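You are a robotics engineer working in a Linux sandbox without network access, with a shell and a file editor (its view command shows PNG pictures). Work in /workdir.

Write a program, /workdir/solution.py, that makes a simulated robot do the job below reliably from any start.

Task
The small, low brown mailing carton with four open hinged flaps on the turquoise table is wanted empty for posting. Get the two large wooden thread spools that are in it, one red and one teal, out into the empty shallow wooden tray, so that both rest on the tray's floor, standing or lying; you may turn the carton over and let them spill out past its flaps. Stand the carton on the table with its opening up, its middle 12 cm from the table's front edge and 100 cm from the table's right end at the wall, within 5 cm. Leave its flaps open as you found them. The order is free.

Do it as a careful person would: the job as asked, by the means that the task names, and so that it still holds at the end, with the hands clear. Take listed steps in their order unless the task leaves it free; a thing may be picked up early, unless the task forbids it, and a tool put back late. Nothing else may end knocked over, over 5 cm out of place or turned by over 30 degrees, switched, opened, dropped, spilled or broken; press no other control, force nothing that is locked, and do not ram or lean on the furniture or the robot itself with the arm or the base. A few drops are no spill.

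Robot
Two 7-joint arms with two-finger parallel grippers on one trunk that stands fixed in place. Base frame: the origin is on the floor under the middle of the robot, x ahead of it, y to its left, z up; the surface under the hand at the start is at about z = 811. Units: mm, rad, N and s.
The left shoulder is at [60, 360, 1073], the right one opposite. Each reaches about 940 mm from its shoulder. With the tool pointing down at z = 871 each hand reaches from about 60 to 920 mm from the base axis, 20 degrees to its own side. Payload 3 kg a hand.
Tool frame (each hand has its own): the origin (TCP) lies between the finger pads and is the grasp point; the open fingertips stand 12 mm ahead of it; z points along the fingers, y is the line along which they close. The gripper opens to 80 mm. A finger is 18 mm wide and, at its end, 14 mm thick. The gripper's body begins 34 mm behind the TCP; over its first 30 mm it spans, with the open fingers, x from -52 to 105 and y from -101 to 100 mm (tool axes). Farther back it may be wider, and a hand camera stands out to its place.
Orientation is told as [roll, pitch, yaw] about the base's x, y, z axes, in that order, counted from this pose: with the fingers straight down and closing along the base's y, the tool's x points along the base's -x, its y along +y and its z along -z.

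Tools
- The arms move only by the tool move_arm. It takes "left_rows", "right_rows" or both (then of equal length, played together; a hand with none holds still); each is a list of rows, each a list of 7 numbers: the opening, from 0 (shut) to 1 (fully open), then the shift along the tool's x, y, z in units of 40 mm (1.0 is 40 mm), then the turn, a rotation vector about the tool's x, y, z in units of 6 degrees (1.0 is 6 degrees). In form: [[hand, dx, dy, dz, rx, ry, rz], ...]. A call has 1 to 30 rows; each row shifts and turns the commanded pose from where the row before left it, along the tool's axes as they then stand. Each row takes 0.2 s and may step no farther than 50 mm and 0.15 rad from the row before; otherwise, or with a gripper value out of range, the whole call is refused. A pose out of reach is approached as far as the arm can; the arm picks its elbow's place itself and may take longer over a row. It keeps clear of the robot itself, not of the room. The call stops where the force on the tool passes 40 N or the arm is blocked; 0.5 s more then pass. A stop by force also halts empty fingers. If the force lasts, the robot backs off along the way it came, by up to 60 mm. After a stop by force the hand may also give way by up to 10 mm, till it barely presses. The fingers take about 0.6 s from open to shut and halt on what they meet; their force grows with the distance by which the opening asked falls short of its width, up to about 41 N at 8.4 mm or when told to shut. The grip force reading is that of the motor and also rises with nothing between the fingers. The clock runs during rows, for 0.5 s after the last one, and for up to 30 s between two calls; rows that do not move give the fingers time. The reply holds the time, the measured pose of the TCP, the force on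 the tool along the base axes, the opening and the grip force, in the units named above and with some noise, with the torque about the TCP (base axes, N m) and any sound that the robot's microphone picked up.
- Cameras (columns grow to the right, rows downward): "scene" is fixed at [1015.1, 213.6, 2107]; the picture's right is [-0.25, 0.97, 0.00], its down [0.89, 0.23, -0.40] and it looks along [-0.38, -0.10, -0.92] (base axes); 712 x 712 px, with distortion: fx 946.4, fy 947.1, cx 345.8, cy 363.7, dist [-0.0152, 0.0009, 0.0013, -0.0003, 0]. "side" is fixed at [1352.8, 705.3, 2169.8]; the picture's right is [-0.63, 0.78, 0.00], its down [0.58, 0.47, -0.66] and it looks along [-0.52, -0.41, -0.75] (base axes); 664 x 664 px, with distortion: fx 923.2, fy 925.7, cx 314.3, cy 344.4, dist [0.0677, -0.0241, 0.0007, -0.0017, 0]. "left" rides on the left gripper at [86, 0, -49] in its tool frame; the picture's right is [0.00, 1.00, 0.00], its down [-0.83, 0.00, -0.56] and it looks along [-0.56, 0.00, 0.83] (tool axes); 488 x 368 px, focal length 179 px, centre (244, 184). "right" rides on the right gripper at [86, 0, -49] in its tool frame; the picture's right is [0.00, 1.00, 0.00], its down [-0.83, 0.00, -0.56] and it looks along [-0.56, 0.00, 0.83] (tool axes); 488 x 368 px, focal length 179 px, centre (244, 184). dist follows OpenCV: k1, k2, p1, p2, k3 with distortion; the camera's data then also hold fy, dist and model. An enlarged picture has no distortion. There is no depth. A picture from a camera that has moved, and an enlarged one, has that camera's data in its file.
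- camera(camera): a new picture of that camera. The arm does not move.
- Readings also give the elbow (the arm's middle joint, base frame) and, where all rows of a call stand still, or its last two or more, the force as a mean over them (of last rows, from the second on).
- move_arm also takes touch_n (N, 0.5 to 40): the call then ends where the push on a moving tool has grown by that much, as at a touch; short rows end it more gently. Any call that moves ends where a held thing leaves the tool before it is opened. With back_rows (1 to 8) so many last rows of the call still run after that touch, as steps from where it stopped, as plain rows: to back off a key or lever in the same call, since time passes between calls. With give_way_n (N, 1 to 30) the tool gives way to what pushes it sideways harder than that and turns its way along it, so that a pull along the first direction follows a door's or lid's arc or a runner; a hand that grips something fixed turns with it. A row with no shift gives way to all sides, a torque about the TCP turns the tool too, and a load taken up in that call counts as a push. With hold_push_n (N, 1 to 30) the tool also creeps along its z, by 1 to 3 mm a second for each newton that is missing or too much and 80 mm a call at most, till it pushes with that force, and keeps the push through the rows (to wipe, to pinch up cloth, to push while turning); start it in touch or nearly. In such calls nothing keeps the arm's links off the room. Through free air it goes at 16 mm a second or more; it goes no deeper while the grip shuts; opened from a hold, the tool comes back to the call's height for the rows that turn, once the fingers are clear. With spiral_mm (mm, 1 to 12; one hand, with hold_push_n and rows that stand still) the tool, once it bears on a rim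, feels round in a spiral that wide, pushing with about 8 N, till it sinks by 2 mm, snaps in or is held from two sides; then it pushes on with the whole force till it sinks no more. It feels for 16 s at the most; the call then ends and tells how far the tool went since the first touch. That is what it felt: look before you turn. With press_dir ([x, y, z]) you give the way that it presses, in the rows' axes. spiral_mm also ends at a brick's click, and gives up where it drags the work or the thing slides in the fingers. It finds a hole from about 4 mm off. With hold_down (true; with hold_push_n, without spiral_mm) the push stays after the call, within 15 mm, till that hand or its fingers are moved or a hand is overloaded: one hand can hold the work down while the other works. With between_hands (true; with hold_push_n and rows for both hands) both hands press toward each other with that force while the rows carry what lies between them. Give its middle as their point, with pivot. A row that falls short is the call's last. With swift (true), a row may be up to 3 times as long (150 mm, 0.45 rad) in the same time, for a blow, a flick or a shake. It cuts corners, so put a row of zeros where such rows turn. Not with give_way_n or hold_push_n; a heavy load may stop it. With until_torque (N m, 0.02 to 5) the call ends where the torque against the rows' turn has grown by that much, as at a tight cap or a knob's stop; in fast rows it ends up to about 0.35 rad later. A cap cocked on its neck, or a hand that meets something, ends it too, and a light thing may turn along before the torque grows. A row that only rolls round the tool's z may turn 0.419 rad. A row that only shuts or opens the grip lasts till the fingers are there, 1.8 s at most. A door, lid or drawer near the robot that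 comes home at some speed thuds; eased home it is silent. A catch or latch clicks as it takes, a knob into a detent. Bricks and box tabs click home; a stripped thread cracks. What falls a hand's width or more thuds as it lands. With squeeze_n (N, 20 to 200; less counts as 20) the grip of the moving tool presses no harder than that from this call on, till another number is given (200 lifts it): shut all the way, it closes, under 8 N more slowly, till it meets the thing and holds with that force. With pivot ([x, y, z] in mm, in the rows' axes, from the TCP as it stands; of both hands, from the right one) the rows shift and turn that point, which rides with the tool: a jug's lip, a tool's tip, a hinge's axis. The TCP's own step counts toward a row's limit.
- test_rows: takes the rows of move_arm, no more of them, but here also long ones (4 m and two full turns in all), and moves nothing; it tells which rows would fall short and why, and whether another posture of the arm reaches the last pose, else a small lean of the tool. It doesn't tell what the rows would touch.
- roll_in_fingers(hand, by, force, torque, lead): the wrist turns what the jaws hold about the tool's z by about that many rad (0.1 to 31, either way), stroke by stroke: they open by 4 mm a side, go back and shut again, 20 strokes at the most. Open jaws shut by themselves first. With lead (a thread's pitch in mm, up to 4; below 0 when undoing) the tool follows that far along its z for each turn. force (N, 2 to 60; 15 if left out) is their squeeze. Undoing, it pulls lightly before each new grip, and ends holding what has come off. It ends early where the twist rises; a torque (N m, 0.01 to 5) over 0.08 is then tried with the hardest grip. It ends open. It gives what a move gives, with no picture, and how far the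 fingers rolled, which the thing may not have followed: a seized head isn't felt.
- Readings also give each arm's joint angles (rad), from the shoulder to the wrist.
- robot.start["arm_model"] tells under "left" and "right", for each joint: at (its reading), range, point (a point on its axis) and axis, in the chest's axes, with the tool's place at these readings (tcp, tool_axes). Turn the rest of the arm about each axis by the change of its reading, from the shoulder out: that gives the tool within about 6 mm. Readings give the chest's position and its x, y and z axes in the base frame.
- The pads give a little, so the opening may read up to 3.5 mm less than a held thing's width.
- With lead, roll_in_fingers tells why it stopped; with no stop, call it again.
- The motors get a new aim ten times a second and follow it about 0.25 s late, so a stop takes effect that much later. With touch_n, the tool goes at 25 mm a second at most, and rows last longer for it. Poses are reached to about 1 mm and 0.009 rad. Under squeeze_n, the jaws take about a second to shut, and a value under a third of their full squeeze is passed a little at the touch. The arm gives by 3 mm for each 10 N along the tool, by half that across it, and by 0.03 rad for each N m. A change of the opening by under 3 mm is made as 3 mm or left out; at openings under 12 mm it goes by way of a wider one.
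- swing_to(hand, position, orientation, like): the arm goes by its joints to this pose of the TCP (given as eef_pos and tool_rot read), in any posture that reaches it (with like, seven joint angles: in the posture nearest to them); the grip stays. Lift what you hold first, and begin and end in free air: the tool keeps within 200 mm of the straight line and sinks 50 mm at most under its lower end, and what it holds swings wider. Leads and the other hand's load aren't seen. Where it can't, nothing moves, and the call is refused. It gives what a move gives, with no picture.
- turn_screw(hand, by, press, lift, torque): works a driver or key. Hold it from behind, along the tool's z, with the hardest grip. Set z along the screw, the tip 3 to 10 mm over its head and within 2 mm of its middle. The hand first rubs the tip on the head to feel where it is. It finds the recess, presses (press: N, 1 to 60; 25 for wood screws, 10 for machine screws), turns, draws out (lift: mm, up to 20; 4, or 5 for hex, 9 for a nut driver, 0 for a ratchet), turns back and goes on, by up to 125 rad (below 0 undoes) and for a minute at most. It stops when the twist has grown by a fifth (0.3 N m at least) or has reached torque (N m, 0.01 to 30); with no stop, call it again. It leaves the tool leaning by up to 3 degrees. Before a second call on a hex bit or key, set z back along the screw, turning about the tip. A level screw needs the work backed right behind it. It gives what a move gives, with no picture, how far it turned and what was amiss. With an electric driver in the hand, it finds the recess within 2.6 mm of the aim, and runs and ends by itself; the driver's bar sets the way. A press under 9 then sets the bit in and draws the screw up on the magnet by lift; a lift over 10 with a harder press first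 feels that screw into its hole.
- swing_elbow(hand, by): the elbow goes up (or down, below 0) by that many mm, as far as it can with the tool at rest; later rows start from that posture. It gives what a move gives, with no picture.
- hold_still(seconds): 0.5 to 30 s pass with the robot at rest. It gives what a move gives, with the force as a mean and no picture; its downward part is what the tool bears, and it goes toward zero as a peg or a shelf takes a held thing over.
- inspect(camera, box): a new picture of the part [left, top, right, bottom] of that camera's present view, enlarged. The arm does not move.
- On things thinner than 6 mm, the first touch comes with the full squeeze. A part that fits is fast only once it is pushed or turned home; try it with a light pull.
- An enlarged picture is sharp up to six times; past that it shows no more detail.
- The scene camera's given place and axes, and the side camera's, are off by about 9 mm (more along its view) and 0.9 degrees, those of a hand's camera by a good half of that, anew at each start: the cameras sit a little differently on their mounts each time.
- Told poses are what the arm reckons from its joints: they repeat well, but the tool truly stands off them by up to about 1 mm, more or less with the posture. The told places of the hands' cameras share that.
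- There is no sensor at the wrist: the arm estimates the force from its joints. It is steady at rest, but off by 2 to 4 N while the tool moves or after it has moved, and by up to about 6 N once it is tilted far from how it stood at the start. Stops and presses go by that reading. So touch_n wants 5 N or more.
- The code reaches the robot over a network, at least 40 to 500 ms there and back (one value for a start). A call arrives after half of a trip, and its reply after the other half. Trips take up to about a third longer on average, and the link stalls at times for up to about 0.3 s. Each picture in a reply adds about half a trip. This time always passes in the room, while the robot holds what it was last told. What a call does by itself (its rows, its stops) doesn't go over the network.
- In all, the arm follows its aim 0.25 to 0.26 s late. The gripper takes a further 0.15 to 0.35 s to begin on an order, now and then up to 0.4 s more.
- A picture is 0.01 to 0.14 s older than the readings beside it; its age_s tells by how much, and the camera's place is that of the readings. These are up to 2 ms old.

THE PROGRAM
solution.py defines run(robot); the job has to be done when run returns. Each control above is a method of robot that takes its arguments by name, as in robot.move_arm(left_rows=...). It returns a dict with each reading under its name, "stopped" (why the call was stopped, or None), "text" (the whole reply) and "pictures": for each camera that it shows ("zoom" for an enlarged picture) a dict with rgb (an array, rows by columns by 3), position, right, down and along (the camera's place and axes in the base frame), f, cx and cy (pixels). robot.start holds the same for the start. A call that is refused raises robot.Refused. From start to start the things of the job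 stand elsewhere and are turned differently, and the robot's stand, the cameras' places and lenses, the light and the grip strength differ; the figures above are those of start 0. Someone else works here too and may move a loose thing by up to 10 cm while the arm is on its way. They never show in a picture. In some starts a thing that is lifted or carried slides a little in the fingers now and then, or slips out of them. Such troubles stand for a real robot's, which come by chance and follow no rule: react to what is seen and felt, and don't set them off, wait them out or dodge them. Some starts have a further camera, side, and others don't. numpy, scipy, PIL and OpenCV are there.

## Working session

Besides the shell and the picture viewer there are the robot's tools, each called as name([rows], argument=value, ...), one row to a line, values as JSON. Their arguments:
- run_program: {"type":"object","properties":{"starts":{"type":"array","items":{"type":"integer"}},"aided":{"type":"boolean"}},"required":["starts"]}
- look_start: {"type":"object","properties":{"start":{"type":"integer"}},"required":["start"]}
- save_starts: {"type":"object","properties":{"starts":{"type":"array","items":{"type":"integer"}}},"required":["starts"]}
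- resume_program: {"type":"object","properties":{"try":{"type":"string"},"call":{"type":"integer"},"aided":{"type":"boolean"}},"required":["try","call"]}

Start 0 reads:
clock: 0.0
left_eef_pos: [593.0, 270.8, 1155.3]
left_tool_rot: [0.0, 0.0, 0.0]
left_contact_force: [0.0, 0.0, 0.0]
left_torque: [0.0, 0.0, 0.0]
left_width: 80.0
left_grasp_force: 0.0
left_joint angles: [0.073, -0.068, 0.091, 1.93, 0.005, 1.279, 0.161]
left_elbow: [120.1, 347.9, 1394.0]
right_eef_pos: [497.4, -154.2, 1161.4]
right_tool_rot: [0.002, 0.002, -0.002]
right_contact_force: [0.0, 0.0, 0.0]
right_torque: [0.0, 0.0, 0.0]
right_width: 80.0
right_grasp_force: 0.1
right_joint angles: [0.286, -0.246, 0.138, 2.105, 0.037, 1.281, 0.412]
right_elbow: [59.0, -348.0, 1399.1]
chest position: [-0.2, 0.2, 1073.0]
chest axes: [[1.0, -0.0002, 0.0], [0.0002, 1.0, 0.0], [0.0, 0.0, 1.0]]
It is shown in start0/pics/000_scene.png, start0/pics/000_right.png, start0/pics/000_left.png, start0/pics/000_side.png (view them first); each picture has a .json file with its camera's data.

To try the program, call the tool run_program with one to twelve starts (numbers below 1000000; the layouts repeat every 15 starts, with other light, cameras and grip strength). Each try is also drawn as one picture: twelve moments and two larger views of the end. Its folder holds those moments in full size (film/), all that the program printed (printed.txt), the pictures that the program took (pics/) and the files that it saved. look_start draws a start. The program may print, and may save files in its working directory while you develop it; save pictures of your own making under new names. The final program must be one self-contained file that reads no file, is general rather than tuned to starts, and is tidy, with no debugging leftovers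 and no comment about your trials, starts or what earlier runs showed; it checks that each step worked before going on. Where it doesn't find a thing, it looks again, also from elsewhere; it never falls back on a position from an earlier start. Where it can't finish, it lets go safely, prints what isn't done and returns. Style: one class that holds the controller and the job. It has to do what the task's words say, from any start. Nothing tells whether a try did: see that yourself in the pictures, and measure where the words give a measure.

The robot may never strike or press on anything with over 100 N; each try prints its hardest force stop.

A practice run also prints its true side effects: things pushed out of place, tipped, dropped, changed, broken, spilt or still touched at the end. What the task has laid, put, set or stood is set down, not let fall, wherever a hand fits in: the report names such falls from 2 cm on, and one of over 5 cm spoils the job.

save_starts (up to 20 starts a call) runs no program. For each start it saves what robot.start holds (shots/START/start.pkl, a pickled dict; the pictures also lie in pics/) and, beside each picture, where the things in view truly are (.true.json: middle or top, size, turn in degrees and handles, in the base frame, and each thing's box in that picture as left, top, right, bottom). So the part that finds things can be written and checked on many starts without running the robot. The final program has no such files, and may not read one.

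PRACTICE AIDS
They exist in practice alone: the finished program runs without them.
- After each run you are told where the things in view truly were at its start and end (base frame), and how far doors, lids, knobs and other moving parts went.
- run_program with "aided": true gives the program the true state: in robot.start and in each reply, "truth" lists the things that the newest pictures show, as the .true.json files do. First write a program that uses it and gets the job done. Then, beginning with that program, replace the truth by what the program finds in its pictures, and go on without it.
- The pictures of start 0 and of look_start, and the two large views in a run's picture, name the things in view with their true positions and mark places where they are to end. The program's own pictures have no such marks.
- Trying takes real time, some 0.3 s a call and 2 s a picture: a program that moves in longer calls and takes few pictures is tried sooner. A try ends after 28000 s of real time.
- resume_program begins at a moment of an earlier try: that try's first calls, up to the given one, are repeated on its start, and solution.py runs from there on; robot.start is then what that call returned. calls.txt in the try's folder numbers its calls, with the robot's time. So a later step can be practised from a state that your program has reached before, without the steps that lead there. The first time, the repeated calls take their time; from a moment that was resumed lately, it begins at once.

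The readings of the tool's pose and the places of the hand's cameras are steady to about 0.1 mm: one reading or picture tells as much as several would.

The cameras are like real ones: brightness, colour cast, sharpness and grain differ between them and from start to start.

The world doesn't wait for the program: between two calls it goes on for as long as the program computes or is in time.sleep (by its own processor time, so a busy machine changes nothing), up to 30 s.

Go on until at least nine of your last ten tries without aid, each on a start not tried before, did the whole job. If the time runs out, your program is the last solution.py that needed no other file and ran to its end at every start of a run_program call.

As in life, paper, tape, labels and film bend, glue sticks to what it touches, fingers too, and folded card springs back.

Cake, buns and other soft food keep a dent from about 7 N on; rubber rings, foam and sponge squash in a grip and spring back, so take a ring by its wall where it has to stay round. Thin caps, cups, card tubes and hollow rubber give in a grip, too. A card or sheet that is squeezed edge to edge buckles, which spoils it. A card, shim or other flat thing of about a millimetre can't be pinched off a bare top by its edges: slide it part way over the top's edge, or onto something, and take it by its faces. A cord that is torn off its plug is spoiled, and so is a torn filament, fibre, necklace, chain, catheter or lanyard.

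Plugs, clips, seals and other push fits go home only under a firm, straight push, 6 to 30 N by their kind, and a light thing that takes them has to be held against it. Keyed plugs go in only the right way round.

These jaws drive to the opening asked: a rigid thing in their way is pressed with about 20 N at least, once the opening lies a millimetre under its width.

```bash
cd /workdir; ls -laR . | head -50; cat start0/pics/*.json; nproc; python3 -c "import cv2, scipy, numpy; print(cv2.__version__, scipy.__version__, numpy.__version__)"
```

```text
.:
total 16
drwxr-xr-x  4 agent agent 4096 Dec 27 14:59 .
drwxr-xr-x 22 root  root  4096 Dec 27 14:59 ..
drwxr-xr-x  2 agent agent 4096 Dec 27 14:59 pics
drwxr-xr-x  3 agent agent 4096 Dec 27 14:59 start0

./pics:
total 8
drwxr-xr-x 2 agent agent 4096 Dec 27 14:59 .
drwxr-xr-x 4 agent agent 4096 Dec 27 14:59 ..

./start0:
total 12
drwxr-xr-x 3 agent agent 4096 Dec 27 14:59 .
drwxr-xr-x 4 agent agent 4096 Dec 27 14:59 ..
drwxr-xr-x 2 agent agent 4096 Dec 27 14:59 pics

./start0/pics:
total 1880
drwxr-xr-x 2 agent agent   4096 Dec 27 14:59 .
drwxr-xr-x 3 agent agent   4096 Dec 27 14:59 ..
-rw-r--r-- 1 agent agent    189 Jan  1  1970 000_left.json
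-rw-r--r-- 1 agent agent 288767 Jan  1  1970 000_left.png
-rw-r--r-- 1 agent agent    194 Jan  1  1970 000_right.json
-rw-r--r-- 1 agent agent 237364 Jan  1  1970 000_right.png
-rw-r--r-- 1 agent agent    273 Jan  1  1970 000_scene.json
-rw-r--r-- 1 agent agent 761990 Jan  1  1970 000_scene.png
-rw-r--r-- 1 agent agent    276 Jan  1  1970 000_side.json
-rw-r--r-- 1 agent agent 604242 Jan  1  1970 000_side.png
{"position": [507.3, 271.3, 1203.9], "right": [0.0014, 1.0, 0.0], "down": [0.827, -0.0012, 0.5623], "along": [0.5623, -0.0008, -0.827], "f": 179.2, "cx": 244.0, "cy": 184.0, "age_s": 0.016}{"position": [411.7, -154.0, 1210.3], "right": [0.0026, 1.0, 0.001], "down": [0.8275, -0.0028, 0.5615], "along": [0.5615, -0.0006, -0.8275], "f": 179.2, "cx": 244.0, "cy": 184.0, "age_s": 0.037}{"position": [1015.1, 213.6, 2107.0], "right": [-0.2499, 0.9683, 0.0], "down": [0.889, 0.2294, -0.3963], "along": [-0.3837, -0.099, -0.9181], "f": 946.4, "cx": 345.8, "cy": 363.7, "fy": 947.1, "dist": [-0.0152, 0.0009, 0.0013, -0.0003, 0], "model": "radial", "age_s": 0.03}{"position": [1352.8, 705.3, 2169.8], "right": [-0.6269, 0.7791, 0.0], "down": [0.5841, 0.4699, -0.6618], "along": [-0.5156, -0.4149, -0.7497], "f": 923.2, "cx": 314.3, "cy": 344.4, "fy": 925.7, "dist": [0.0677, -0.0241, 0.0007, -0.0017, 0], "model": "radial", "age_s": 0.014}2
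4.12.0 1.16.1 2.3.5
```

View /workdir/start0/pics/000_scene.png

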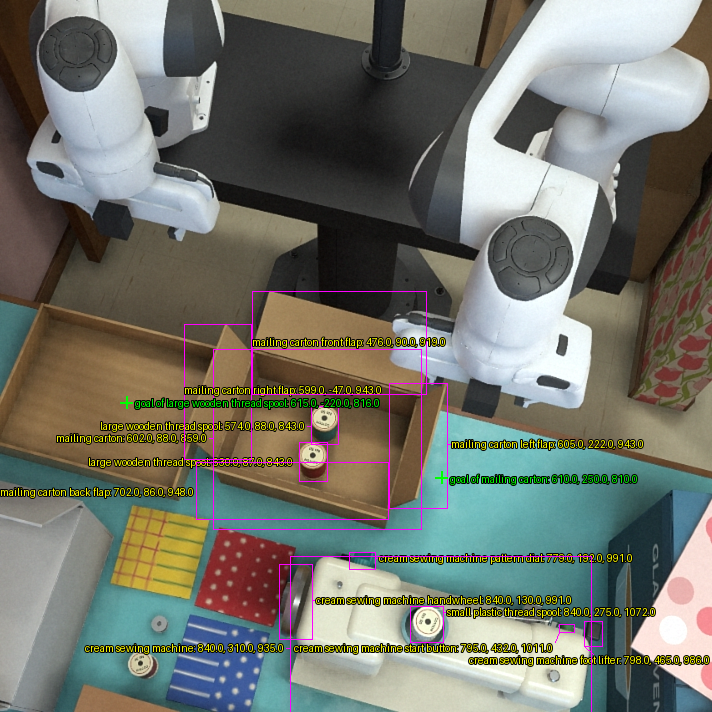

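View /workdir/start0/pics/000_side.png

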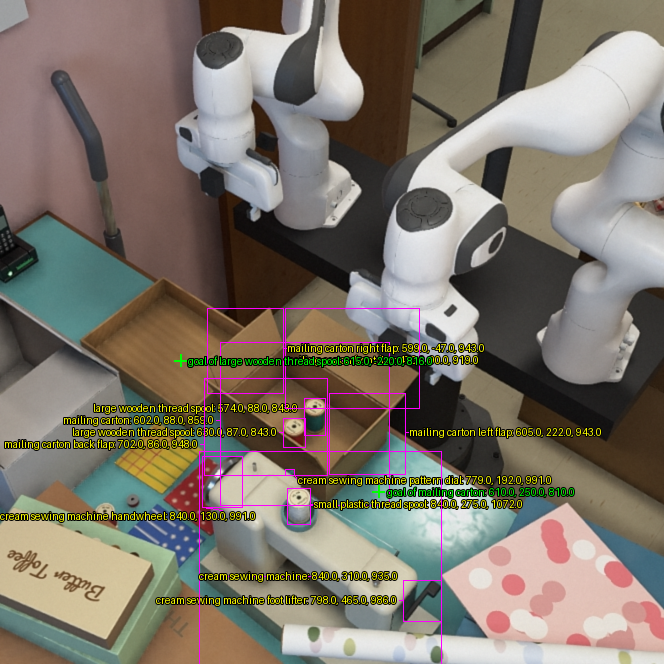

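View /workdir/start0/pics/000_left.png

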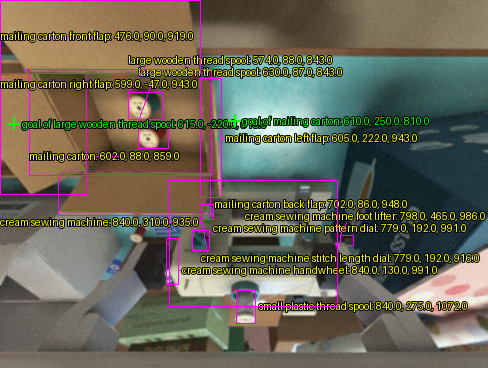

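View /workdir/start0/pics/000_right.png

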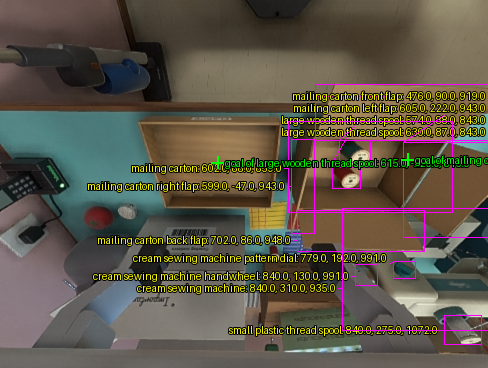

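save_starts(starts=[0,1,2,3,4,5,6,7,8,9,10,11,12,13,14,15,16,17,18,19])

```text
shots/0: start.pkl, pics/000_scene.true.json, pics/000_right.true.json, pics/000_left.true.json, pics/000_side.true.json
shots/1: start.pkl, pics/000_scene.true.json, pics/000_right.true.json, pics/000_left.true.json, pics/000_side.true.json
shots/2: start.pkl, pics/000_scene.true.json, pics/000_right.true.json, pics/000_left.true.json, pics/000_side.true.json
shots/3: start.pkl, pics/000_scene.true.json, pics/000_right.true.json, pics/000_left.true.json, pics/000_side.true.json
shots/4: start.pkl, pics/000_scene.true.json, pics/000_right.true.json, pics/000_left.true.json, pics/000_side.true.json
shots/5: start.pkl, pics/000_scene.true.json, pics/000_right.true.json, pics/000_left.true.json, pics/000_side.true.json
shots/6: start.pkl, pics/000_scene.true.json, pics/000_right.true.json, pics/000_left.true.json, pics/000_side.true.json
shots/7: start.pkl, pics/000_scene.true.json, pics/000_right.true.json, pics/000_left.true.json, pics/000_side.true.json
shots/8: start.pkl, pics/000_scene.true.json, pics/000_right.true.json, pics/000_left.true.json, pics/000_side.true.json
shots/9: start.pkl, pics/000_scene.true.json, pics/000_right.true.json, pics/000_left.true.json, pics/000_side.true.json
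shots/10: start.pkl, pics/000_scene.true.json, pics/000_right.true.json, pics/000_left.true.json, pics/000_side.true.json
shots/11: start.pkl, pics/000_scene.true.json, pics/000_right.true.json, pics/000_left.true.json, pics/000_side.true.json
shots/12: start.pkl, pics/000_scene.true.json, pics/000_right.true.json, pics/000_left.true.json, pics/000_side.true.json
shots/13: start.pkl, pics/000_scene.true.json, pics/000_right.true.json, pics/000_left.true.json, pics/000_side.true.json
shots/14: start.pkl, pics/000_scene.true.json, pics/000_right.true.json, pics/000_left.true.json, pics/000_side.true.json
shots/15: start.pkl, pics/000_scene.true.json, pics/000_right.true.json, pics/000_left.true.json, pics/000_side.true.json
shots/16: start.pkl, pics/000_scene.true.json, pics/000_right.true.json, pics/000_left.true.json, pics/000_side.true.json
shots/17: start.pkl, pics/000_scene.true.json, pics/000_right.true.json, pics/000_left.true.json, pics/000_side.true.json
shots/18: start.pkl, pics/000_scene.true.json, pics/000_right.true.json, pics/000_left.true.json, pics/000_side.true.json
shots/19: start.pkl, pics/000_scene.true.json, pics/000_right.true.json, pics/000_left.true.json, pics/000_side.true.json
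```

```bash
cd /workdir; ls shots/0 shots/0/pics; cat shots/0/pics/000_scene.true.json; echo; python3 -c "
import pickle
d=pickle.load(open('shots/0/start.pkl','rb'))
for k,v in d.items():
    if k=='pictures':
        for c,p in v.items(): print(c,{a:(b if a!='rgb' else b.shape) for a,b in p.items()})
    else: print(k,repr(v))
"
```

```text
shots/0:
pics
start.pkl

shots/0/pics:
000_left.json
000_left.png
000_left.true.json
000_right.json
000_right.png
000_right.true.json
000_scene.json
000_scene.png
000_scene.true.json
000_side.json
000_side.png
000_side.true.json
{"time_s": 0.0, "things": [{"name": "large wooden thread spool", "centre": [630.0, 87.0, 843.0], "size": [38.0, 36.0, 56.0], "yaw": -91.0, "tilt": 0, "foot_top_z": [815.0, 871.0], "box": [299, 442, 327, 481]}, {"name": "wool tray", "top": [615.0, -220.0, 816.0], "size": [266.0, 206.0], "yaw": -90.0}, {"name": "large wooden thread spool", "centre": [574.0, 88.0, 843.0], "size": [38.0, 36.0, 56.0], "yaw": -91.0, "tilt": 0, "foot_top_z": [815.0, 871.0], "box": [311, 406, 338, 444]}, {"name": "mailing carton", "centre": [602.0, 88.0, 859.0], "size": [240.0, 170.0, 96.0], "yaw": -91.0, "tilt": 0, "foot_top_z": [811.0, 907.0], "box": [213, 349, 421, 529]}, {"name": "turquoise table top", "top": [840.0, -50.0, 811.0], "size": [1100.0, 680.0], "yaw": -90.0}, {"name": "mailing carton left flap", "centre": [605.0, 222.0, 943.0], "handles": [[605.0, 234.0, 970.0]], "moves": "turns", "axis": [-1.0, 0.02, 0.0], "pivot": [604.0, 208.0, 904.0], "now": 110.0, "shut_open": [0.0, 170.0], "box": [389, 383, 447, 508]}, {"name": "cream sewing machine pattern dial", "centre": [779.0, 192.0, 991.0], "handles": [[772.0, 192.0, 991.0]], "moves": "turns", "axis": [1.0, 0.0, 0.0], "pivot": [788.0, 192.0, 991.0], "now": 0.0, "shut_open":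 [0.0, 90.0], "box": [349, 552, 375, 569]}, {"name": "small plastic thread spool", "centre": [840.0, 275.0, 1072.0], "size": [31.0, 29.0, 44.0], "yaw": -11.0, "tilt": 0, "foot_top_z": [1050.0, 1094.0], "box": [410, 606, 443, 642]}, {"name": "mailing carton right flap", "centre": [599.0, -47.0, 943.0], "handles": [[599.0, -58.0, 970.0]], "moves": "turns", "axis": [1.0, -0.02, 0.0], "pivot": [600.0, -32.0, 904.0], "now": 110.0, "shut_open": [0.0, 170.0], "box": [184, 324, 251, 459]}, {"name": "cream sewing machine start button", "centre": [795.0, 432.0, 1011.0], "handles": [[791.0, 432.0, 1011.0]], "moves": "slides", "axis": [1.0, 0.0, 0.0], "now": -0.0, "shut_open": [0.0, 4.0], "box": [559, 624, 574, 632]}, {"name": "mailing carton back flap", "centre": [702.0, 86.0, 948.0], "handles": [[714.0, 86.0, 977.0]], "moves": "turns", "axis": [0.02, 1.0, 0.0], "pivot": [687.0, 86.0, 909.0], "now": 110.0, "shut_open": [0.0, 170.0], "box": [196, 462, 388, 519]}, {"name": "cream sewing machine stitch length dial", "centre": [779.0, 192.0, 916.0], "handles": [[772.0, 192.0, 916.0]], "moves": "turns", "axis": [1.0, 0.0, 0.0], "pivot": [788.0, 192.0, 916.0], "now": 90.0, "shut_open": [0.0, 180.0]}, {"name": "mailing carton front flap", "centre": [476.0, 90.0, 919.0], "handles": [[446.0, 91.0, 926.0]], "moves": "turns", "axis": [-0.02, -1.0, 0.0], "pivot": [517.0, 90.0, 909.0], "now": 165.2, "shut_open": [0.0, 170.0], "box": [252, 291, 426, 394]}, {"name": "cream sewing machine handwheel", "centre": [840.0, 130.0, 991.0], "handles": [[840.0, 128.0, 991.0]], "moves": "turns", "axis": [0.0, -1.0, 0.0], "pivot": [840.0, 142.0, 991.0], "now": 0.0, "shut_open": [0.0, 360.0], "box": [279, 564, 312, 639]}, {"name": "cream sewing machine foot lifter", "centre": [798.0, 465.0, 986.0], "handles":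 [[784.0, 468.0, 986.0]], "moves": "turns", "axis": [0.0, -1.0, 0.0], "pivot": [840.0, 462.0, 986.0], "now": 0.0, "shut_open": [0.0, 55.0], "box": [584, 621, 602, 646]}, {"name": "cream sewing machine", "centre": [840.0, 310.0, 935.0], "size": [344.0, 156.0, 249.0], "yaw": -90.0, "tilt": 0, "foot_top_z": [811.0, 1060.0], "box": [290, 556, 591, 735]}]}
stopped None
text 'clock: 0.0\nleft_eef_pos: [593.0, 270.8, 1155.3]\nleft_tool_rot: [0.0, 0.0, 0.0]\nleft_contact_force: [0.0, 0.0, 0.0]\nleft_torque: [0.0, 0.0, 0.0]\nleft_width: 80.0\nleft_grasp_force: 0.0\nleft_joint angles: [0.073, -0.068, 0.091, 1.93, 0.005, 1.279, 0.161]\nleft_elbow: [120.1, 347.9, 1394.0]\nright_eef_pos: [497.4, -154.2, 1161.4]\nright_tool_rot: [0.002, 0.002, -0.002]\nright_contact_force: [0.0, 0.0, 0.0]\nright_torque: [0.0, 0.0, 0.0]\nright_width: 80.0\nright_grasp_force: 0.1\nright_joint angles: [0.286, -0.246, 0.138, 2.105, 0.037, 1.281, 0.412]\nright_elbow: [59.0, -348.0, 1399.1]\nchest position: [-0.2, 0.2, 1073.0]\nchest axes: [[1.0, -0.0002, 0.0], [0.0002, 1.0, 0.0], [0.0, 0.0, 1.0]]'
clock 0.0
left_eef_pos [593.0, 270.8, 1155.3]
left_tool_rot [0.0, 0.0, 0.0]
left_contact_force [0.0, 0.0, 0.0]
left_torque [0.0, 0.0, 0.0]
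left_width 80.0
left_grasp_force 0.0
left_joint angles [0.073, -0.068, 0.091, 1.93, 0.005, 1.279, 0.161]
left_elbow [120.1, 347.9, 1394.0]
right_eef_pos [497.4, -154.2, 1161.4]
right_tool_rot [0.002, 0.002, -0.002]
right_contact_force [0.0, 0.0, 0.0]
right_torque [0.0, 0.0, 0.0]
right_width 80.0
right_grasp_force 0.1
right_joint angles [0.286, -0.246, 0.138, 2.105, 0.037, 1.281, 0.412]
right_elbow [59.0, -348.0, 1399.1]
chest position [-0.2, 0.2, 1073.0]
chest axes [[1.0, -0.0002, 0.0], [0.0002, 1.0, 0.0], [0.0, 0.0, 1.0]]
scene {'position': array([1015.1,  213.6, 2107. ]), 'right': array([-0.2499,  0.9683,  0.    ]), 'down': array([ 0.889 ,  0.2294, -0.3963]), 'along': array([-0.3837, -0.099 , -0.9181]), 'f': 946.4, 'cx': 345.8, 'cy': 363.7, 'fy': 947.1, 'dist': array([-0.0152,  0.0009,  0.0013, -0.0003,  0.    ]), 'model': 'radial', 'age_s': 0.03, 'rgb': (712, 712, 3)}
right {'position': array([ 411.7, -154. , 1210.3]), 'right': array([0.0026, 1.    , 0.001 ]), 'down': array([ 0.8275, -0.0028,  0.5615]), 'along': array([ 5.615e-01, -6.000e-04, -8.275e-01]), 'f': 179.2, 'cx': 244.0, 'cy': 184.0, 'age_s': 0.037, 'rgb': (368, 488, 3)}
left {'position': array([ 507.3,  271.3, 1203.9]), 'right': array([0.0014, 1.    , 0.    ]), 'down': array([ 0.827 , -0.0012,  0.5623]), 'along': array([ 5.623e-01, -8.000e-04, -8.270e-01]), 'f': 179.2, 'cx': 244.0, 'cy': 184.0, 'age_s': 0.016, 'rgb': (368, 488, 3)}
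side {'position': array([1352.8,  705.3, 2169.8]), 'right': array([-0.6269,  0.7791,  0.    ]), 'down': array([ 0.5841,  0.4699, -0.6618]), 'along': array([-0.5156, -0.4149, -0.7497]), 'f': 923.2, 'cx': 314.3, 'cy': 344.4, 'fy': 925.7, 'dist': array([ 0.0677, -0.0241,  0.0007, -0.0017,  0.    ]), 'model': 'radial', 'age_s': 0.014, 'rgb': (664, 664, 3)}
arm_model {'left': {'at': [0.07278, -0.06789, 0.09006, 1.93051, 0.00611, 1.2788, 0.16074], 'range': [[-2.86234, 2.86234], [-1.72788, 1.72788], [-2.86234, 2.86234], [0.10472, 3.03687], [-2.86234, 2.86234], [-0.57596, 3.12414], [-3.64774, 2.07694]], 'point': [[60.0, 360.0, 0.0], [60.0, 360.0, 0.0], [38.6, 361.6, 315.3], [119.8, 348.2, 320.9], [506.2, 285.0, 289.3], [506.2, 285.0, 289.3], [593.0, 270.9, 182.3]], 'axis': [[0.0, 0.0, -1.0], [0.0728, 0.9974, 0.0], [0.0677, -0.0049, -0.9977], [0.162, 0.9868, 0.0061], [-0.9453, 0.1534, 0.2879], [0.1603, 0.9871, 0.0003], [0.0, -0.0003, 1.0]], 'slides': [False, False, False, False, False, False, False], 'tcp': [593.0, 270.9, 82.3], 'tool_axes': [[-1.0, 0.0002, 0.0], [0.0002, 1.0, 0.0003], [0.0, 0.0003, -1.0]]}, 'right': {'at': [0.28606, -0.24539, 0.13858, 2.10434, 0.03665, 1.2809, 0.41155], 'range': [[-2.86234, 2.86234], [-1.72788, 1.72788], [-2.86234, 2.86234], [0.10472, 3.03687], [-2.86234, 2.86234], [-0.57596, 3.12414], [-3.64774, 2.07694]], 'point': [[60.0, -360.0, 0.0], [60.0, -360.0, 0.0], [-13.6, -381.7, 306.5], [59.2, -348.4, 326.4], [417.1, -189.5, 295.5], [417.1, -189.5, 295.5], [497.7, -154.3, 188.5]], 'axis': [[0.0, 0.0, 1.0], [-0.2822, 0.9594, 0.0], [-0.233, -0.0685, 0.9701], [-0.408, 0.9124, -0.0335], [0.8786, 0.3823, -0.2862], [-0.3986, 0.9171, 0.0016], [-0.0009, 0.0014, -1.0]], 'slides': [False, False, False, False, False, False, False], 'tcp': [497.6, -154.1, 88.5],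 'tool_axes': [[-1.0, 0.0015, 0.001], [0.0015, 1.0, 0.0014], [-0.0009, 0.0014, -1.0]]}}
```

```bash
cd /workdir; cat > summ.py <<'E'
import pickle, json, glob
import numpy as np
for s in range(20):
    d=pickle.load(open(f'shots/{s}/start.pkl','rb'))
    th={}
    for f in glob.glob(f'shots/{s}/pics/*.true.json'):
        for t in json.load(open(f))['things']:
            k=t['name']+str(t.get('centre') if 'spool' in t['name'] else '')
            th[k]=t
    print('==',s,list(d['pictures']),d['left_eef_pos'],d['right_eef_pos'],d['chest position'],d['chest axes'][0], d['pictures']['scene']['position'],d['pictures']['scene']['rgb'].shape,d['pictures']['left']['rgb'].shape,d['pictures']['left']['f'])
    for k,t in sorted(th.items()):
        if 'machine ' in k: continue
        if 'flap' in k: print('   ',t['name'],t['centre'],t['now'])
        else: print('   ',t['name'],t.get('centre',t.get('top')),t.get('size'),t.get('yaw'),t.get('tilt'))
E
python3 summ.py
```

```text
== 0 ['scene', 'right', 'left', 'side'] [593.0, 270.8, 1155.3] [497.4, -154.2, 1161.4] [-0.2, 0.2, 1073.0] [1.0, -0.0002, 0.0] [1015.1  213.6 2107. ] (712, 712, 3) (368, 488, 3) 179.2
    cream sewing machine [840.0, 310.0, 935.0] [344.0, 156.0, 249.0] -90.0 0
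    large wooden thread spool [574.0, 88.0, 843.0] [38.0, 36.0, 56.0] -91.0 0
    large wooden thread spool [630.0, 87.0, 843.0] [38.0, 36.0, 56.0] -91.0 0
    mailing carton [602.0, 88.0, 859.0] [240.0, 170.0, 96.0] -91.0 0
    mailing carton back flap [702.0, 86.0, 948.0] 110.0
    mailing carton front flap [476.0, 90.0, 919.0] 165.2
    mailing carton left flap [605.0, 222.0, 943.0] 110.0
    mailing carton right flap [599.0, -47.0, 943.0] 110.0
    small plastic thread spool [840.0, 275.0, 1072.0] [31.0, 29.0, 44.0] -11.0 0
    turquoise table top [840.0, -50.0, 811.0] [1100.0, 680.0] -90.0 None
    wool tray [615.0, -220.0, 816.0] [266.0, 206.0] -90.0 None
== 1 ['scene', 'right', 'left', 'side'] [499.5, 155.4, 1190.3] [610.7, -227.3, 1187.5] [0.0, 0.1, 1073.0] [1.0, 0.0, 0.0] [ 825.3 -282.  2143.7] (712, 712, 3) (368, 488, 3) 179.2
    large wooden thread spool [603.0, -25.0, 843.0] [38.0, 36.0, 56.0] -2.0 0
    large wooden thread spool [605.0, 31.0, 843.0] [38.0, 36.0, 56.0] -2.0 0
    mailing carton [604.0, 3.0, 859.0] [240.0, 170.0, 96.0] -2.0 0
    mailing carton back flap [607.0, 103.0, 948.0] 110.0
    mailing carton front flap [600.0, -123.0, 919.0] 165.2
    mailing carton left flap [470.0, 7.0, 943.0] 110.0
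    mailing carton right flap [738.0, -1.0, 943.0] 110.0
    small plastic thread spool [840.0, 225.0, 1072.0] [31.0, 29.0, 44.0] -11.0 0
    turquoise table top [840.0, -100.0, 811.0] [1100.0, 680.0] -90.0 None
    white carton front flap [825.0, -346.0, 1042.0] 62.0
    white carton left flap [915.0, -257.0, 984.0] -0.0
    wool tray [615.0, -270.0, 836.0] [280.0, 220.0, 50.0] -90.0 0
== 2 ['scene', 'right', 'left', 'side'] [570.6, 337.4, 1135.4] [622.2, -200.8, 1084.5] [0.1, -0.0, 1073.1] [1.0, -0.0002, 0.0] [ 643.3 -328.8 2127.4] (712, 712, 3) (368, 488, 3) 179.2
    large wooden thread spool [612.0, 136.0, 843.0] [38.0, 36.0, 56.0] -90.0 0
    large wooden thread spool [668.0, 136.0, 843.0] [38.0, 36.0, 56.0] -90.0 0
    mailing carton [640.0, 136.0, 859.0] [240.0, 170.0, 96.0] -90.0 0
    mailing carton back flap [740.0, 136.0, 948.0] 110.0
    mailing carton front flap [514.0, 136.0, 919.0] 165.2
    mailing carton left flap [640.0, 270.0, 943.0] 110.0
    mailing carton right flap [640.0, 1.0, 943.0] 110.0
    small plastic thread spool [890.0, 275.0, 1072.0] [31.0, 29.0, 44.0] -11.0 0
    turquoise table top [890.0, -50.0, 811.0] [1100.0, 680.0] -90.0 None
    white carton front flap [875.0, -296.0, 1042.0] 62.0
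    white carton left flap [965.0, -207.0, 984.0] -0.0
    wool tray [665.0, -220.0, 836.0] [280.0, 220.0, 50.0] -90.0 0
== 3 ['scene', 'right', 'left', 'side'] [512.1, 331.9, 1155.1] [579.4, -182.8, 1137.6] [-0.1, 0.0, 1073.0] [1.0, -0.0002, 0.0] [ 875.1 -425.1 2092.7] (712, 712, 3) (368, 488, 3) 179.2
    large wooden thread spool [522.0, 125.0, 843.0] [38.0, 36.0, 56.0] -92.0 0
    large wooden thread spool [578.0, 123.0, 843.0] [38.0, 36.0, 56.0] -92.0 0
    mailing carton [550.0, 124.0, 859.0] [240.0, 170.0, 96.0] -92.0 0
    mailing carton back flap [650.0, 120.0, 948.0] 110.0
    mailing carton front flap [424.0, 129.0, 919.0] 165.2
    mailing carton left flap [555.0, 258.0, 943.0] 110.0
    mailing carton right flap [545.0, -10.0, 943.0] 110.0
    small plastic thread spool [790.0, 275.0, 1072.0] [31.0, 29.0, 44.0] -11.0 0
    turquoise table top [790.0, -50.0, 811.0] [1100.0, 680.0] -90.0 None
    white carton front flap [775.0, -296.0, 1042.0] 62.0
    white carton left flap [865.0, -207.0, 984.0] -0.0
    wool tray [565.0, -220.0, 836.0] [280.0, 220.0, 50.0] -90.0 0
== 4 ['scene', 'right', 'left', 'side'] [456.6, 260.5, 1089.9] [615.3, -113.8, 1168.9] [0.1, 0.2, 1073.2] [1.0, -0.0002, 0.0] [ 678.1  448.7 2067.2] (712, 712, 3) (368, 488, 3) 179.2
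    large wooden thread spool [632.0, 160.0, 843.0] [38.0, 36.0, 56.0] -90.0 0
    large wooden thread spool [688.0, 160.0, 843.0] [38.0, 36.0, 56.0] -90.0 0
    mailing carton [660.0, 160.0, 859.0] [240.0, 170.0, 96.0] -90.0 0
    mailing carton back flap [760.0, 160.0, 948.0] 110.0
    mailing carton front flap [534.0, 160.0, 919.0] 165.2
    mailing carton left flap [660.0, 294.0, 943.0] 110.0
    mailing carton right flap [660.0, 25.0, 943.0] 110.0
    quilt block [848.0, -32.0, 813.0] [110.0, 110.0, 4.0] -86.0 0
    turquoise table top [890.0, 0.0, 811.0] [1100.0, 680.0] -90.0 None
    white carton front flap [875.0, -246.0, 1042.0] 62.0
    white carton left flap [965.0, -157.0, 984.0] -0.0
    wool tray [665.0, -170.0, 836.0] [280.0, 220.0, 50.0] -90.0 0
== 5 ['scene', 'right', 'left', 'side'] [481.6, 344.0, 1181.7] [488.0, -185.2, 1120.2] [-0.1, 0.1, 1072.8] [1.0, -0.0002, 0.0] [1134.7 -332.6 2080. ] (712, 712, 3) (368, 488, 3) 179.2
    large wooden thread spool [642.0, 109.0, 843.0] [38.0, 36.0, 56.0] 179.0 0
    large wooden thread spool [644.0, 165.0, 843.0] [38.0, 36.0, 56.0] 179.0 0
    mailing carton [643.0, 137.0, 859.0] [240.0, 170.0, 96.0] 179.0 0
    mailing carton back flap [641.0, 37.0, 948.0] 110.0
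    mailing carton front flap [646.0, 263.0, 919.0] 165.2
    mailing carton left flap [777.0, 134.0, 943.0] 110.0
    mailing carton right flap [509.0, 140.0, 943.0] 110.0
    ovenware carton front flap [759.0, 676.0, 1079.0] -0.0
    small plastic thread spool [890.0, 275.0, 1072.0] [31.0, 29.0, 44.0] -11.0 0
    turquoise table top [890.0, -50.0, 811.0] [1100.0, 680.0] -90.0 None
    white carton front flap [875.0, -296.0, 1042.0] 62.0
    wool tray [665.0, -220.0, 836.0] [280.0, 220.0, 50.0] -90.0 0
== 6 ['scene', 'right', 'left', 'side'] [460.0, 238.8, 1191.0] [598.0, -207.7, 1190.8] [0.1, -0.1, 1073.0] [1.0, -0.0002, 0.0] [ 953.5  272.3 2102.6] (712, 712, 3) (368, 488, 3) 179.2
    large wooden thread spool [582.0, 110.0, 843.0] [38.0, 36.0, 56.0] -90.0 0
    large wooden thread spool [638.0, 110.0, 843.0] [38.0, 36.0, 56.0] -90.0 0
    mailing carton [610.0, 110.0, 859.0] [240.0, 170.0, 96.0] -90.0 0
    mailing carton back flap [710.0, 110.0, 948.0] 110.0
    mailing carton front flap [484.0, 110.0, 919.0] 165.2
    mailing carton left flap [610.0, 244.0, 943.0] 110.0
    mailing carton right flap [610.0, -25.0, 943.0] 110.0
    small plastic thread spool [840.0, 275.0, 1072.0] [31.0, 29.0, 44.0] -11.0 0
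    turquoise table top [840.0, -50.0, 811.0] [1100.0, 680.0] -90.0 None
    white carton front flap [825.0, -296.0, 1042.0] 62.0
    white carton left flap [915.0, -207.0, 984.0] -0.0
    wool tray [615.0, -220.0, 836.0] [280.0, 220.0, 50.0] -90.0 0
== 7 ['scene', 'right', 'left', 'side'] [480.6, 263.3, 1152.9] [636.7, -164.3, 1179.7] [-0.1, -0.2, 1073.2] [1.0, -0.0002, 0.0] [ 950.9 -388.9 2105.8] (712, 712, 3) (368, 488, 3) 179.2
    large wooden thread spool [632.0, 110.0, 843.0] [38.0, 36.0, 56.0] -90.0 0
    large wooden thread spool [688.0, 110.0, 843.0] [38.0, 36.0, 56.0] -90.0 0
    mailing carton [660.0, 110.0, 859.0] [240.0, 170.0, 96.0] -90.0 0
    mailing carton back flap [760.0, 110.0, 948.0] 110.0
    mailing carton front flap [534.0, 110.0, 919.0] 165.2
    mailing carton left flap [660.0, 244.0, 943.0] 110.0
    mailing carton right flap [660.0, -25.0, 943.0] 110.0
    small plastic thread spool [890.0, 275.0, 1072.0] [31.0, 29.0, 44.0] -11.0 0
    turquoise table top [890.0, -50.0, 811.0] [1100.0, 680.0] -90.0 None
    white carton front flap [875.0, -296.0, 1042.0] 62.0
    white carton left flap [965.0, -207.0, 984.0] -0.0
    wool tray [665.0, -220.0, 836.0] [280.0, 220.0, 50.0] -90.0 0
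== 8 ['scene', 'right', 'left', 'side'] [528.0, 227.9, 1158.6] [646.2, -232.9, 1143.9] [-0.0, -0.0, 1073.1] [1.0, -0.0002, 0.0] [ 975.8  334.3 2068.2] (712, 712, 3) (368, 488, 3) 179.2
    large wooden thread spool [632.0, 60.0, 843.0] [38.0, 36.0, 56.0] -90.0 0
    large wooden thread spool [688.0, 60.0, 843.0] [38.0, 36.0, 56.0] -90.0 0
    mailing carton [660.0, 60.0, 859.0] [240.0, 170.0, 96.0] -90.0 0
    mailing carton back flap [760.0, 60.0, 948.0] 110.0
    mailing carton front flap [534.0, 60.0, 919.0] 165.2
    mailing carton left flap [660.0, 194.0, 943.0] 110.0
    mailing carton right flap [660.0, -75.0, 943.0] 110.0
    small plastic thread spool [890.0, 225.0, 1072.0] [31.0, 29.0, 44.0] -11.0 0
    turquoise table top [890.0, -100.0, 811.0] [1100.0, 680.0] -90.0 None
    white carton front flap [875.0, -346.0, 1042.0] 62.0
    white carton left flap [965.0, -257.0, 984.0] -0.0
    wool tray [665.0, -270.0, 836.0] [280.0, 220.0, 50.0] -90.0 0
== 9 ['scene', 'right', 'left', 'side'] [520.0, 353.8, 1173.2] [623.8, -230.9, 1164.6] [0.2, -0.0, 1073.0] [1.0, -0.0002, 0.0] [ 531.2  133.8 2128.8] (712, 712, 3) (368, 488, 3) 179.2
    large wooden thread spool [582.0, 110.0, 843.0] [38.0, 36.0, 56.0] -90.0 0
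    large wooden thread spool [638.0, 110.0, 843.0] [38.0, 36.0, 56.0] -90.0 0
    mailing carton [610.0, 110.0, 859.0] [240.0, 170.0, 96.0] -90.0 0
    mailing carton back flap [710.0, 110.0, 948.0] 110.0
    mailing carton front flap [484.0, 110.0, 919.0] 165.2
    mailing carton left flap [610.0, 244.0, 943.0] 110.0
    mailing carton right flap [610.0, -25.0, 943.0] 110.0
    small plastic thread spool [840.0, 275.0, 1072.0] [31.0, 29.0, 44.0] -11.0 0
    turquoise table top [840.0, -50.0, 811.0] [1100.0, 680.0] -90.0 None
    white carton front flap [825.0, -296.0, 1042.0] 62.0
    white carton left flap [915.0, -207.0, 984.0] -0.0
    wool tray [615.0, -220.0, 836.0] [280.0, 220.0, 50.0] -90.0 0
== 10 ['scene', 'right', 'left', 'side'] [553.7, 261.9, 1149.0] [578.8, -159.5, 1166.8] [-0.0, -0.1, 1073.1] [1.0, -0.0002, 0.0] [1035.2  -52.2 2143. ] (712, 712, 3) (368, 488, 3) 179.2
    large wooden thread spool [632.0, 110.0, 843.0] [38.0, 36.0, 56.0] -90.0 0
    large wooden thread spool [688.0, 110.0, 843.0] [38.0, 36.0, 56.0] -90.0 0
    mailing carton [660.0, 110.0, 859.0] [240.0, 170.0, 96.0] -90.0 0
    mailing carton back flap [760.0, 110.0, 948.0] 110.0
    mailing carton front flap [534.0, 110.0, 919.0] 165.2
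    mailing carton left flap [660.0, 244.0, 943.0] 110.0
    mailing carton right flap [660.0, -25.0, 943.0] 110.0
    small plastic thread spool [890.0, 275.0, 1072.0] [31.0, 29.0, 44.0] -11.0 0
    turquoise table top [890.0, -50.0, 811.0] [1100.0, 680.0] -90.0 None
    white carton front flap [875.0, -296.0, 1042.0] 62.0
    wool tray [665.0, -220.0, 836.0] [280.0, 220.0, 50.0] -90.0 0
== 11 ['scene', 'right', 'left', 'side'] [448.5, 258.9, 1090.1] [558.2, -176.7, 1090.9] [0.1, -0.1, 1073.0] [1.0, -0.0002, 0.0] [ 511.9  197.6 2087.9] (712, 712, 3) (368, 488, 3) 179.2
    large wooden thread spool [632.0, 60.0, 843.0] [38.0, 36.0, 56.0] -90.0 0
    large wooden thread spool [688.0, 60.0, 843.0] [38.0, 36.0, 56.0] -90.0 0
    mailing carton [660.0, 60.0, 859.0] [240.0, 170.0, 96.0] -90.0 0
    mailing carton back flap [760.0, 60.0, 948.0] 110.0
    mailing carton front flap [534.0, 60.0, 919.0] 165.2
    mailing carton left flap [660.0, 194.0, 943.0] 110.0
    mailing carton right flap [660.0, -75.0, 943.0] 110.0
    quilt block [848.0, -132.0, 813.0] [110.0, 110.0, 4.0] -86.0 0
    turquoise table top [890.0, -100.0, 811.0] [1100.0, 680.0] -90.0 None
    white carton front flap [875.0, -346.0, 1042.0] 62.0
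    white carton left flap [965.0, -257.0, 984.0] -0.0
    wool tray [665.0, -270.0, 836.0] [280.0, 220.0, 50.0] -90.0 0
== 12 ['scene', 'right', 'left', 'side'] [497.1, 245.9, 1117.2] [619.9, -305.7, 1141.0] [0.0, 0.0, 1073.0] [1.0, -0.0002, 0.0] [1002.3 -230.3 2141.8] (712, 712, 3) (368, 488, 3) 179.2
    large wooden thread spool [632.0, 60.0, 843.0] [38.0, 36.0, 56.0] -90.0 0
    large wooden thread spool [688.0, 60.0, 843.0] [38.0, 36.0, 56.0] -90.0 0
    mailing carton [660.0, 60.0, 859.0] [240.0, 170.0, 96.0] -90.0 0
    mailing carton back flap [760.0, 60.0, 948.0] 110.0
    mailing carton front flap [534.0, 60.0, 919.0] 165.2
    mailing carton left flap [660.0, 194.0, 943.0] 110.0
    mailing carton right flap [660.0, -75.0, 943.0] 110.0
    small plastic thread spool [890.0, 225.0, 1072.0] [31.0, 29.0, 44.0] -11.0 0
    turquoise table top [890.0, -100.0, 811.0] [1100.0, 680.0] -90.0 None
    white carton front flap [875.0, -346.0, 1042.0] 62.0
    white carton left flap [965.0, -257.0, 984.0] -0.0
    wool tray [665.0, -270.0, 836.0] [280.0, 220.0, 50.0] -90.0 0
== 13 ['scene', 'right', 'left', 'side'] [548.6, 283.7, 1166.0] [526.9, -220.9, 1134.3] [0.0, -0.1, 1073.0] [1.0, -0.0002, 0.0] [ 957.   -78.7 2155.9] (712, 712, 3) (368, 488, 3) 179.2
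    large wooden thread spool [632.0, 60.0, 843.0] [38.0, 36.0, 56.0] -90.0 0
    large wooden thread spool [688.0, 60.0, 843.0] [38.0, 36.0, 56.0] -90.0 0
    mailing carton [660.0, 60.0, 859.0] [240.0, 170.0, 96.0] -90.0 0
    mailing carton back flap [760.0, 60.0, 948.0] 110.0
    mailing carton front flap [534.0, 60.0, 919.0] 165.2
    mailing carton left flap [660.0, 194.0, 943.0] 110.0
    mailing carton right flap [660.0, -75.0, 943.0] 110.0
    ovenware carton front flap [759.0, 626.0, 1079.0] -0.0
    small plastic thread spool [890.0, 225.0, 1072.0] [31.0, 29.0, 44.0] -11.0 0
    turquoise table top [890.0, -100.0, 811.0] [1100.0, 680.0] -90.0 None
    white carton front flap [875.0, -346.0, 1042.0] 62.0
    wool tray [665.0, -270.0, 836.0] [280.0, 220.0, 50.0] -90.0 0
== 14 ['scene', 'right', 'left', 'side'] [585.9, 260.4, 1180.8] [587.2, -187.1, 1165.9] [-0.1, -0.0, 1073.1] [1.0, -0.0002, 0.0] [ 782.1 -382.7 2130.9] (712, 712, 3) (368, 488, 3) 179.2
    large wooden thread spool [632.0, 60.0, 843.0] [38.0, 36.0, 56.0] -90.0 0
    large wooden thread spool [688.0, 60.0, 843.0] [38.0, 36.0, 56.0] -90.0 0
    mailing carton [660.0, 60.0, 859.0] [240.0, 170.0, 96.0] -90.0 0
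    mailing carton back flap [760.0, 60.0, 948.0] 110.0
    mailing carton front flap [534.0, 60.0, 919.0] 165.2
    mailing carton left flap [660.0, 194.0, 943.0] 110.0
    mailing carton right flap [660.0, -75.0, 943.0] 110.0
    small plastic thread spool [890.0, 225.0, 1072.0] [31.0, 29.0, 44.0] -11.0 0
    turquoise table top [890.0, -100.0, 811.0] [1100.0, 680.0] -90.0 None
    white carton front flap [875.0, -346.0, 1042.0] 62.0
    wool tray [665.0, -270.0, 836.0] [280.0, 220.0, 50.0] -90.0 0
== 15 ['scene', 'right', 'left', 'side'] [528.4, 245.3, 1150.2] [631.0, -204.4, 1140.9] [-0.1, 0.1, 1073.0] [1.0, -0.0002, 0.0] [ 505.3  169.9 2120.5] (712, 712, 3) (368, 488, 3) 179.2
    large wooden thread spool [574.0, 88.0, 843.0] [38.0, 36.0, 56.0] -91.0 0
    large wooden thread spool [630.0, 87.0, 843.0] [38.0, 36.0, 56.0] -91.0 0
    mailing carton [602.0, 88.0, 859.0] [240.0, 170.0, 96.0] -91.0 0
    mailing carton back flap [702.0, 86.0, 948.0] 110.0
    mailing carton front flap [476.0, 90.0, 919.0] 165.2
    mailing carton left flap [605.0, 222.0, 943.0] 110.0
    mailing carton right flap [599.0, -47.0, 943.0] 110.0
    small plastic thread spool [840.0, 275.0, 1072.0] [31.0, 29.0, 44.0] -11.0 0
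    turquoise table top [840.0, -50.0, 811.0] [1100.0, 680.0] -90.0 None
    white carton front flap [825.0, -296.0, 1042.0] 62.0
    white carton left flap [915.0, -207.0, 984.0] -0.0
    wool tray [615.0, -220.0, 836.0] [280.0, 220.0, 50.0] -90.0 0
== 16 ['scene', 'right', 'left', 'side'] [537.9, 215.2, 1167.8] [559.6, -244.8, 1099.2] [-0.1, 0.1, 1073.0] [1.0, 0.0, 0.0] [ 984.5 -476.7 2074.4] (712, 712, 3) (368, 488, 3) 179.2
    large wooden thread spool [603.0, -25.0, 843.0] [38.0, 36.0, 56.0] -2.0 0
    large wooden thread spool [605.0, 31.0, 843.0] [38.0, 36.0, 56.0] -2.0 0
    mailing carton [604.0, 3.0, 859.0] [240.0, 170.0, 96.0] -2.0 0
    mailing carton back flap [607.0, 103.0, 948.0] 110.0
    mailing carton front flap [600.0, -123.0, 919.0] 165.2
    mailing carton left flap [470.0, 7.0, 943.0] 110.0
    mailing carton right flap [738.0, -1.0, 943.0] 110.0
    small plastic thread spool [840.0, 225.0, 1072.0] [31.0, 29.0, 44.0] -11.0 0
    turquoise table top [840.0, -100.0, 811.0] [1100.0, 680.0] -90.0 None
    white carton front flap [825.0, -346.0, 1042.0] 62.0
    white carton left flap [915.0, -257.0, 984.0] -0.0
    wool tray [615.0, -270.0, 836.0] [280.0, 220.0, 50.0] -90.0 0
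== 17 ['scene', 'right', 'left', 'side'] [502.8, 264.1, 1146.9] [578.0, -190.7, 1108.4] [0.1, -0.0, 1073.0] [1.0, -0.0002, 0.0] [ 733.   258.4 2128.3] (712, 712, 3) (368, 488, 3) 179.2
    large wooden thread spool [612.0, 136.0, 843.0] [38.0, 36.0, 56.0] -90.0 0
    large wooden thread spool [668.0, 136.0, 843.0] [38.0, 36.0, 56.0] -90.0 0
    mailing carton [640.0, 136.0, 859.0] [240.0, 170.0, 96.0] -90.0 0
    mailing carton back flap [740.0, 136.0, 948.0] 110.0
    mailing carton front flap [514.0, 136.0, 919.0] 165.2
    mailing carton left flap [640.0, 270.0, 943.0] 110.0
    mailing carton right flap [640.0, 1.0, 943.0] 110.0
    small plastic thread spool [890.0, 275.0, 1072.0] [31.0, 29.0, 44.0] -11.0 0
    turquoise table top [890.0, -50.0, 811.0] [1100.0, 680.0] -90.0 None
    white carton front flap [875.0, -296.0, 1042.0] 62.0
    white carton left flap [965.0, -207.0, 984.0] -0.0
    wool tray [665.0, -220.0, 836.0] [280.0, 220.0, 50.0] -90.0 0
== 18 ['scene', 'right', 'left', 'side'] [475.0, 311.7, 1142.2] [638.8, -192.2, 1127.6] [-0.0, 0.1, 1073.1] [1.0, -0.0002, 0.0] [ 239.6   45.5 2068.7] (712, 712, 3) (368, 488, 3) 179.2
    large wooden thread spool [522.0, 125.0, 843.0] [38.0, 36.0, 56.0] -92.0 0
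    large wooden thread spool [578.0, 123.0, 843.0] [38.0, 36.0, 56.0] -92.0 0
    mailing carton [550.0, 124.0, 859.0] [240.0, 170.0, 96.0] -92.0 0
    mailing carton back flap [650.0, 120.0, 948.0] 110.0
    mailing carton front flap [424.0, 129.0, 919.0] 165.2
    mailing carton left flap [555.0, 258.0, 943.0] 110.0
    mailing carton right flap [545.0, -10.0, 943.0] 110.0
    small plastic thread spool [790.0, 275.0, 1072.0] [31.0, 29.0, 44.0] -11.0 0
    turquoise table top [790.0, -50.0, 811.0] [1100.0, 680.0] -90.0 None
    white carton front flap [775.0, -296.0, 1042.0] 62.0
    white carton left flap [865.0, -207.0, 984.0] -0.0
    wool tray [565.0, -220.0, 836.0] [280.0, 220.0, 50.0] -90.0 0
== 19 ['scene', 'right', 'left', 'side'] [521.7, 413.2, 1099.1] [537.7, -143.6, 1144.6] [0.1, -0.0, 1072.9] [1.0, -0.0002, 0.0] [ 931.8 -217.1 2138. ] (712, 712, 3) (368, 488, 3) 179.2
    large wooden thread spool [632.0, 160.0, 843.0] [38.0, 36.0, 56.0] -90.0 0
    large wooden thread spool [688.0, 160.0, 843.0] [38.0, 36.0, 56.0] -90.0 0
    mailing carton [660.0, 160.0, 859.0] [240.0, 170.0, 96.0] -90.0 0
    mailing carton back flap [760.0, 160.0, 948.0] 110.0
    mailing carton front flap [534.0, 160.0, 919.0] 165.2
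    mailing carton left flap [660.0, 294.0, 943.0] 110.0
    mailing carton right flap [660.0, 25.0, 943.0] 110.0
    small plastic thread spool [890.0, 325.0, 1072.0] [31.0, 29.0, 44.0] -11.0 0
    turquoise table top [890.0, 0.0, 811.0] [1100.0, 680.0] -90.0 None
    white carton front flap [875.0, -246.0, 1042.0] 62.0
    wool tray [665.0, -170.0, 836.0] [280.0, 220.0, 50.0] -90.0 0
```

```bash
cd /workdir; mkdir -p view; cat > mont.py <<'E'
import pickle, sys
import numpy as np, cv2
def mont(starts,cam,out,cols=4,size=(500,500)):
    ims=[]
    for s in starts:
        d=pickle.load(open(f'shots/{s}/start.pkl','rb'))
        im=d['pictures'][cam]['rgb'][:,:,::-1] if cam in d['pictures'] else np.zeros((10,10,3),np.uint8)
        im=cv2.resize(np.ascontiguousarray(im),size,interpolation=cv2.INTER_AREA)
        cv2.putText(im,str(s),(5,25),0,0.9,(0,255,255),2)
        ims.append(im)
    while len(ims)%cols: ims.append(np.zeros_like(ims[0]))
    cv2.imwrite(out,np.vstack([np.hstack(ims[i:i+cols]) for i in range(0,len(ims),cols)]))
mont(range(0,6),'scene','view/scene_a.png',3,(640,640))
mont(range(6,12),'scene','view/scene_b.png',3,(640,640))
mont(range(12,18),'scene','view/scene_c.png',3,(640,640))
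mont(range(0,16),'right','view/right_a.png',4,(488,368))
mont(range(0,16),'left','view/left_a.png',4,(488,368))
E
python3 mont.py
```

```text
(no output)
```

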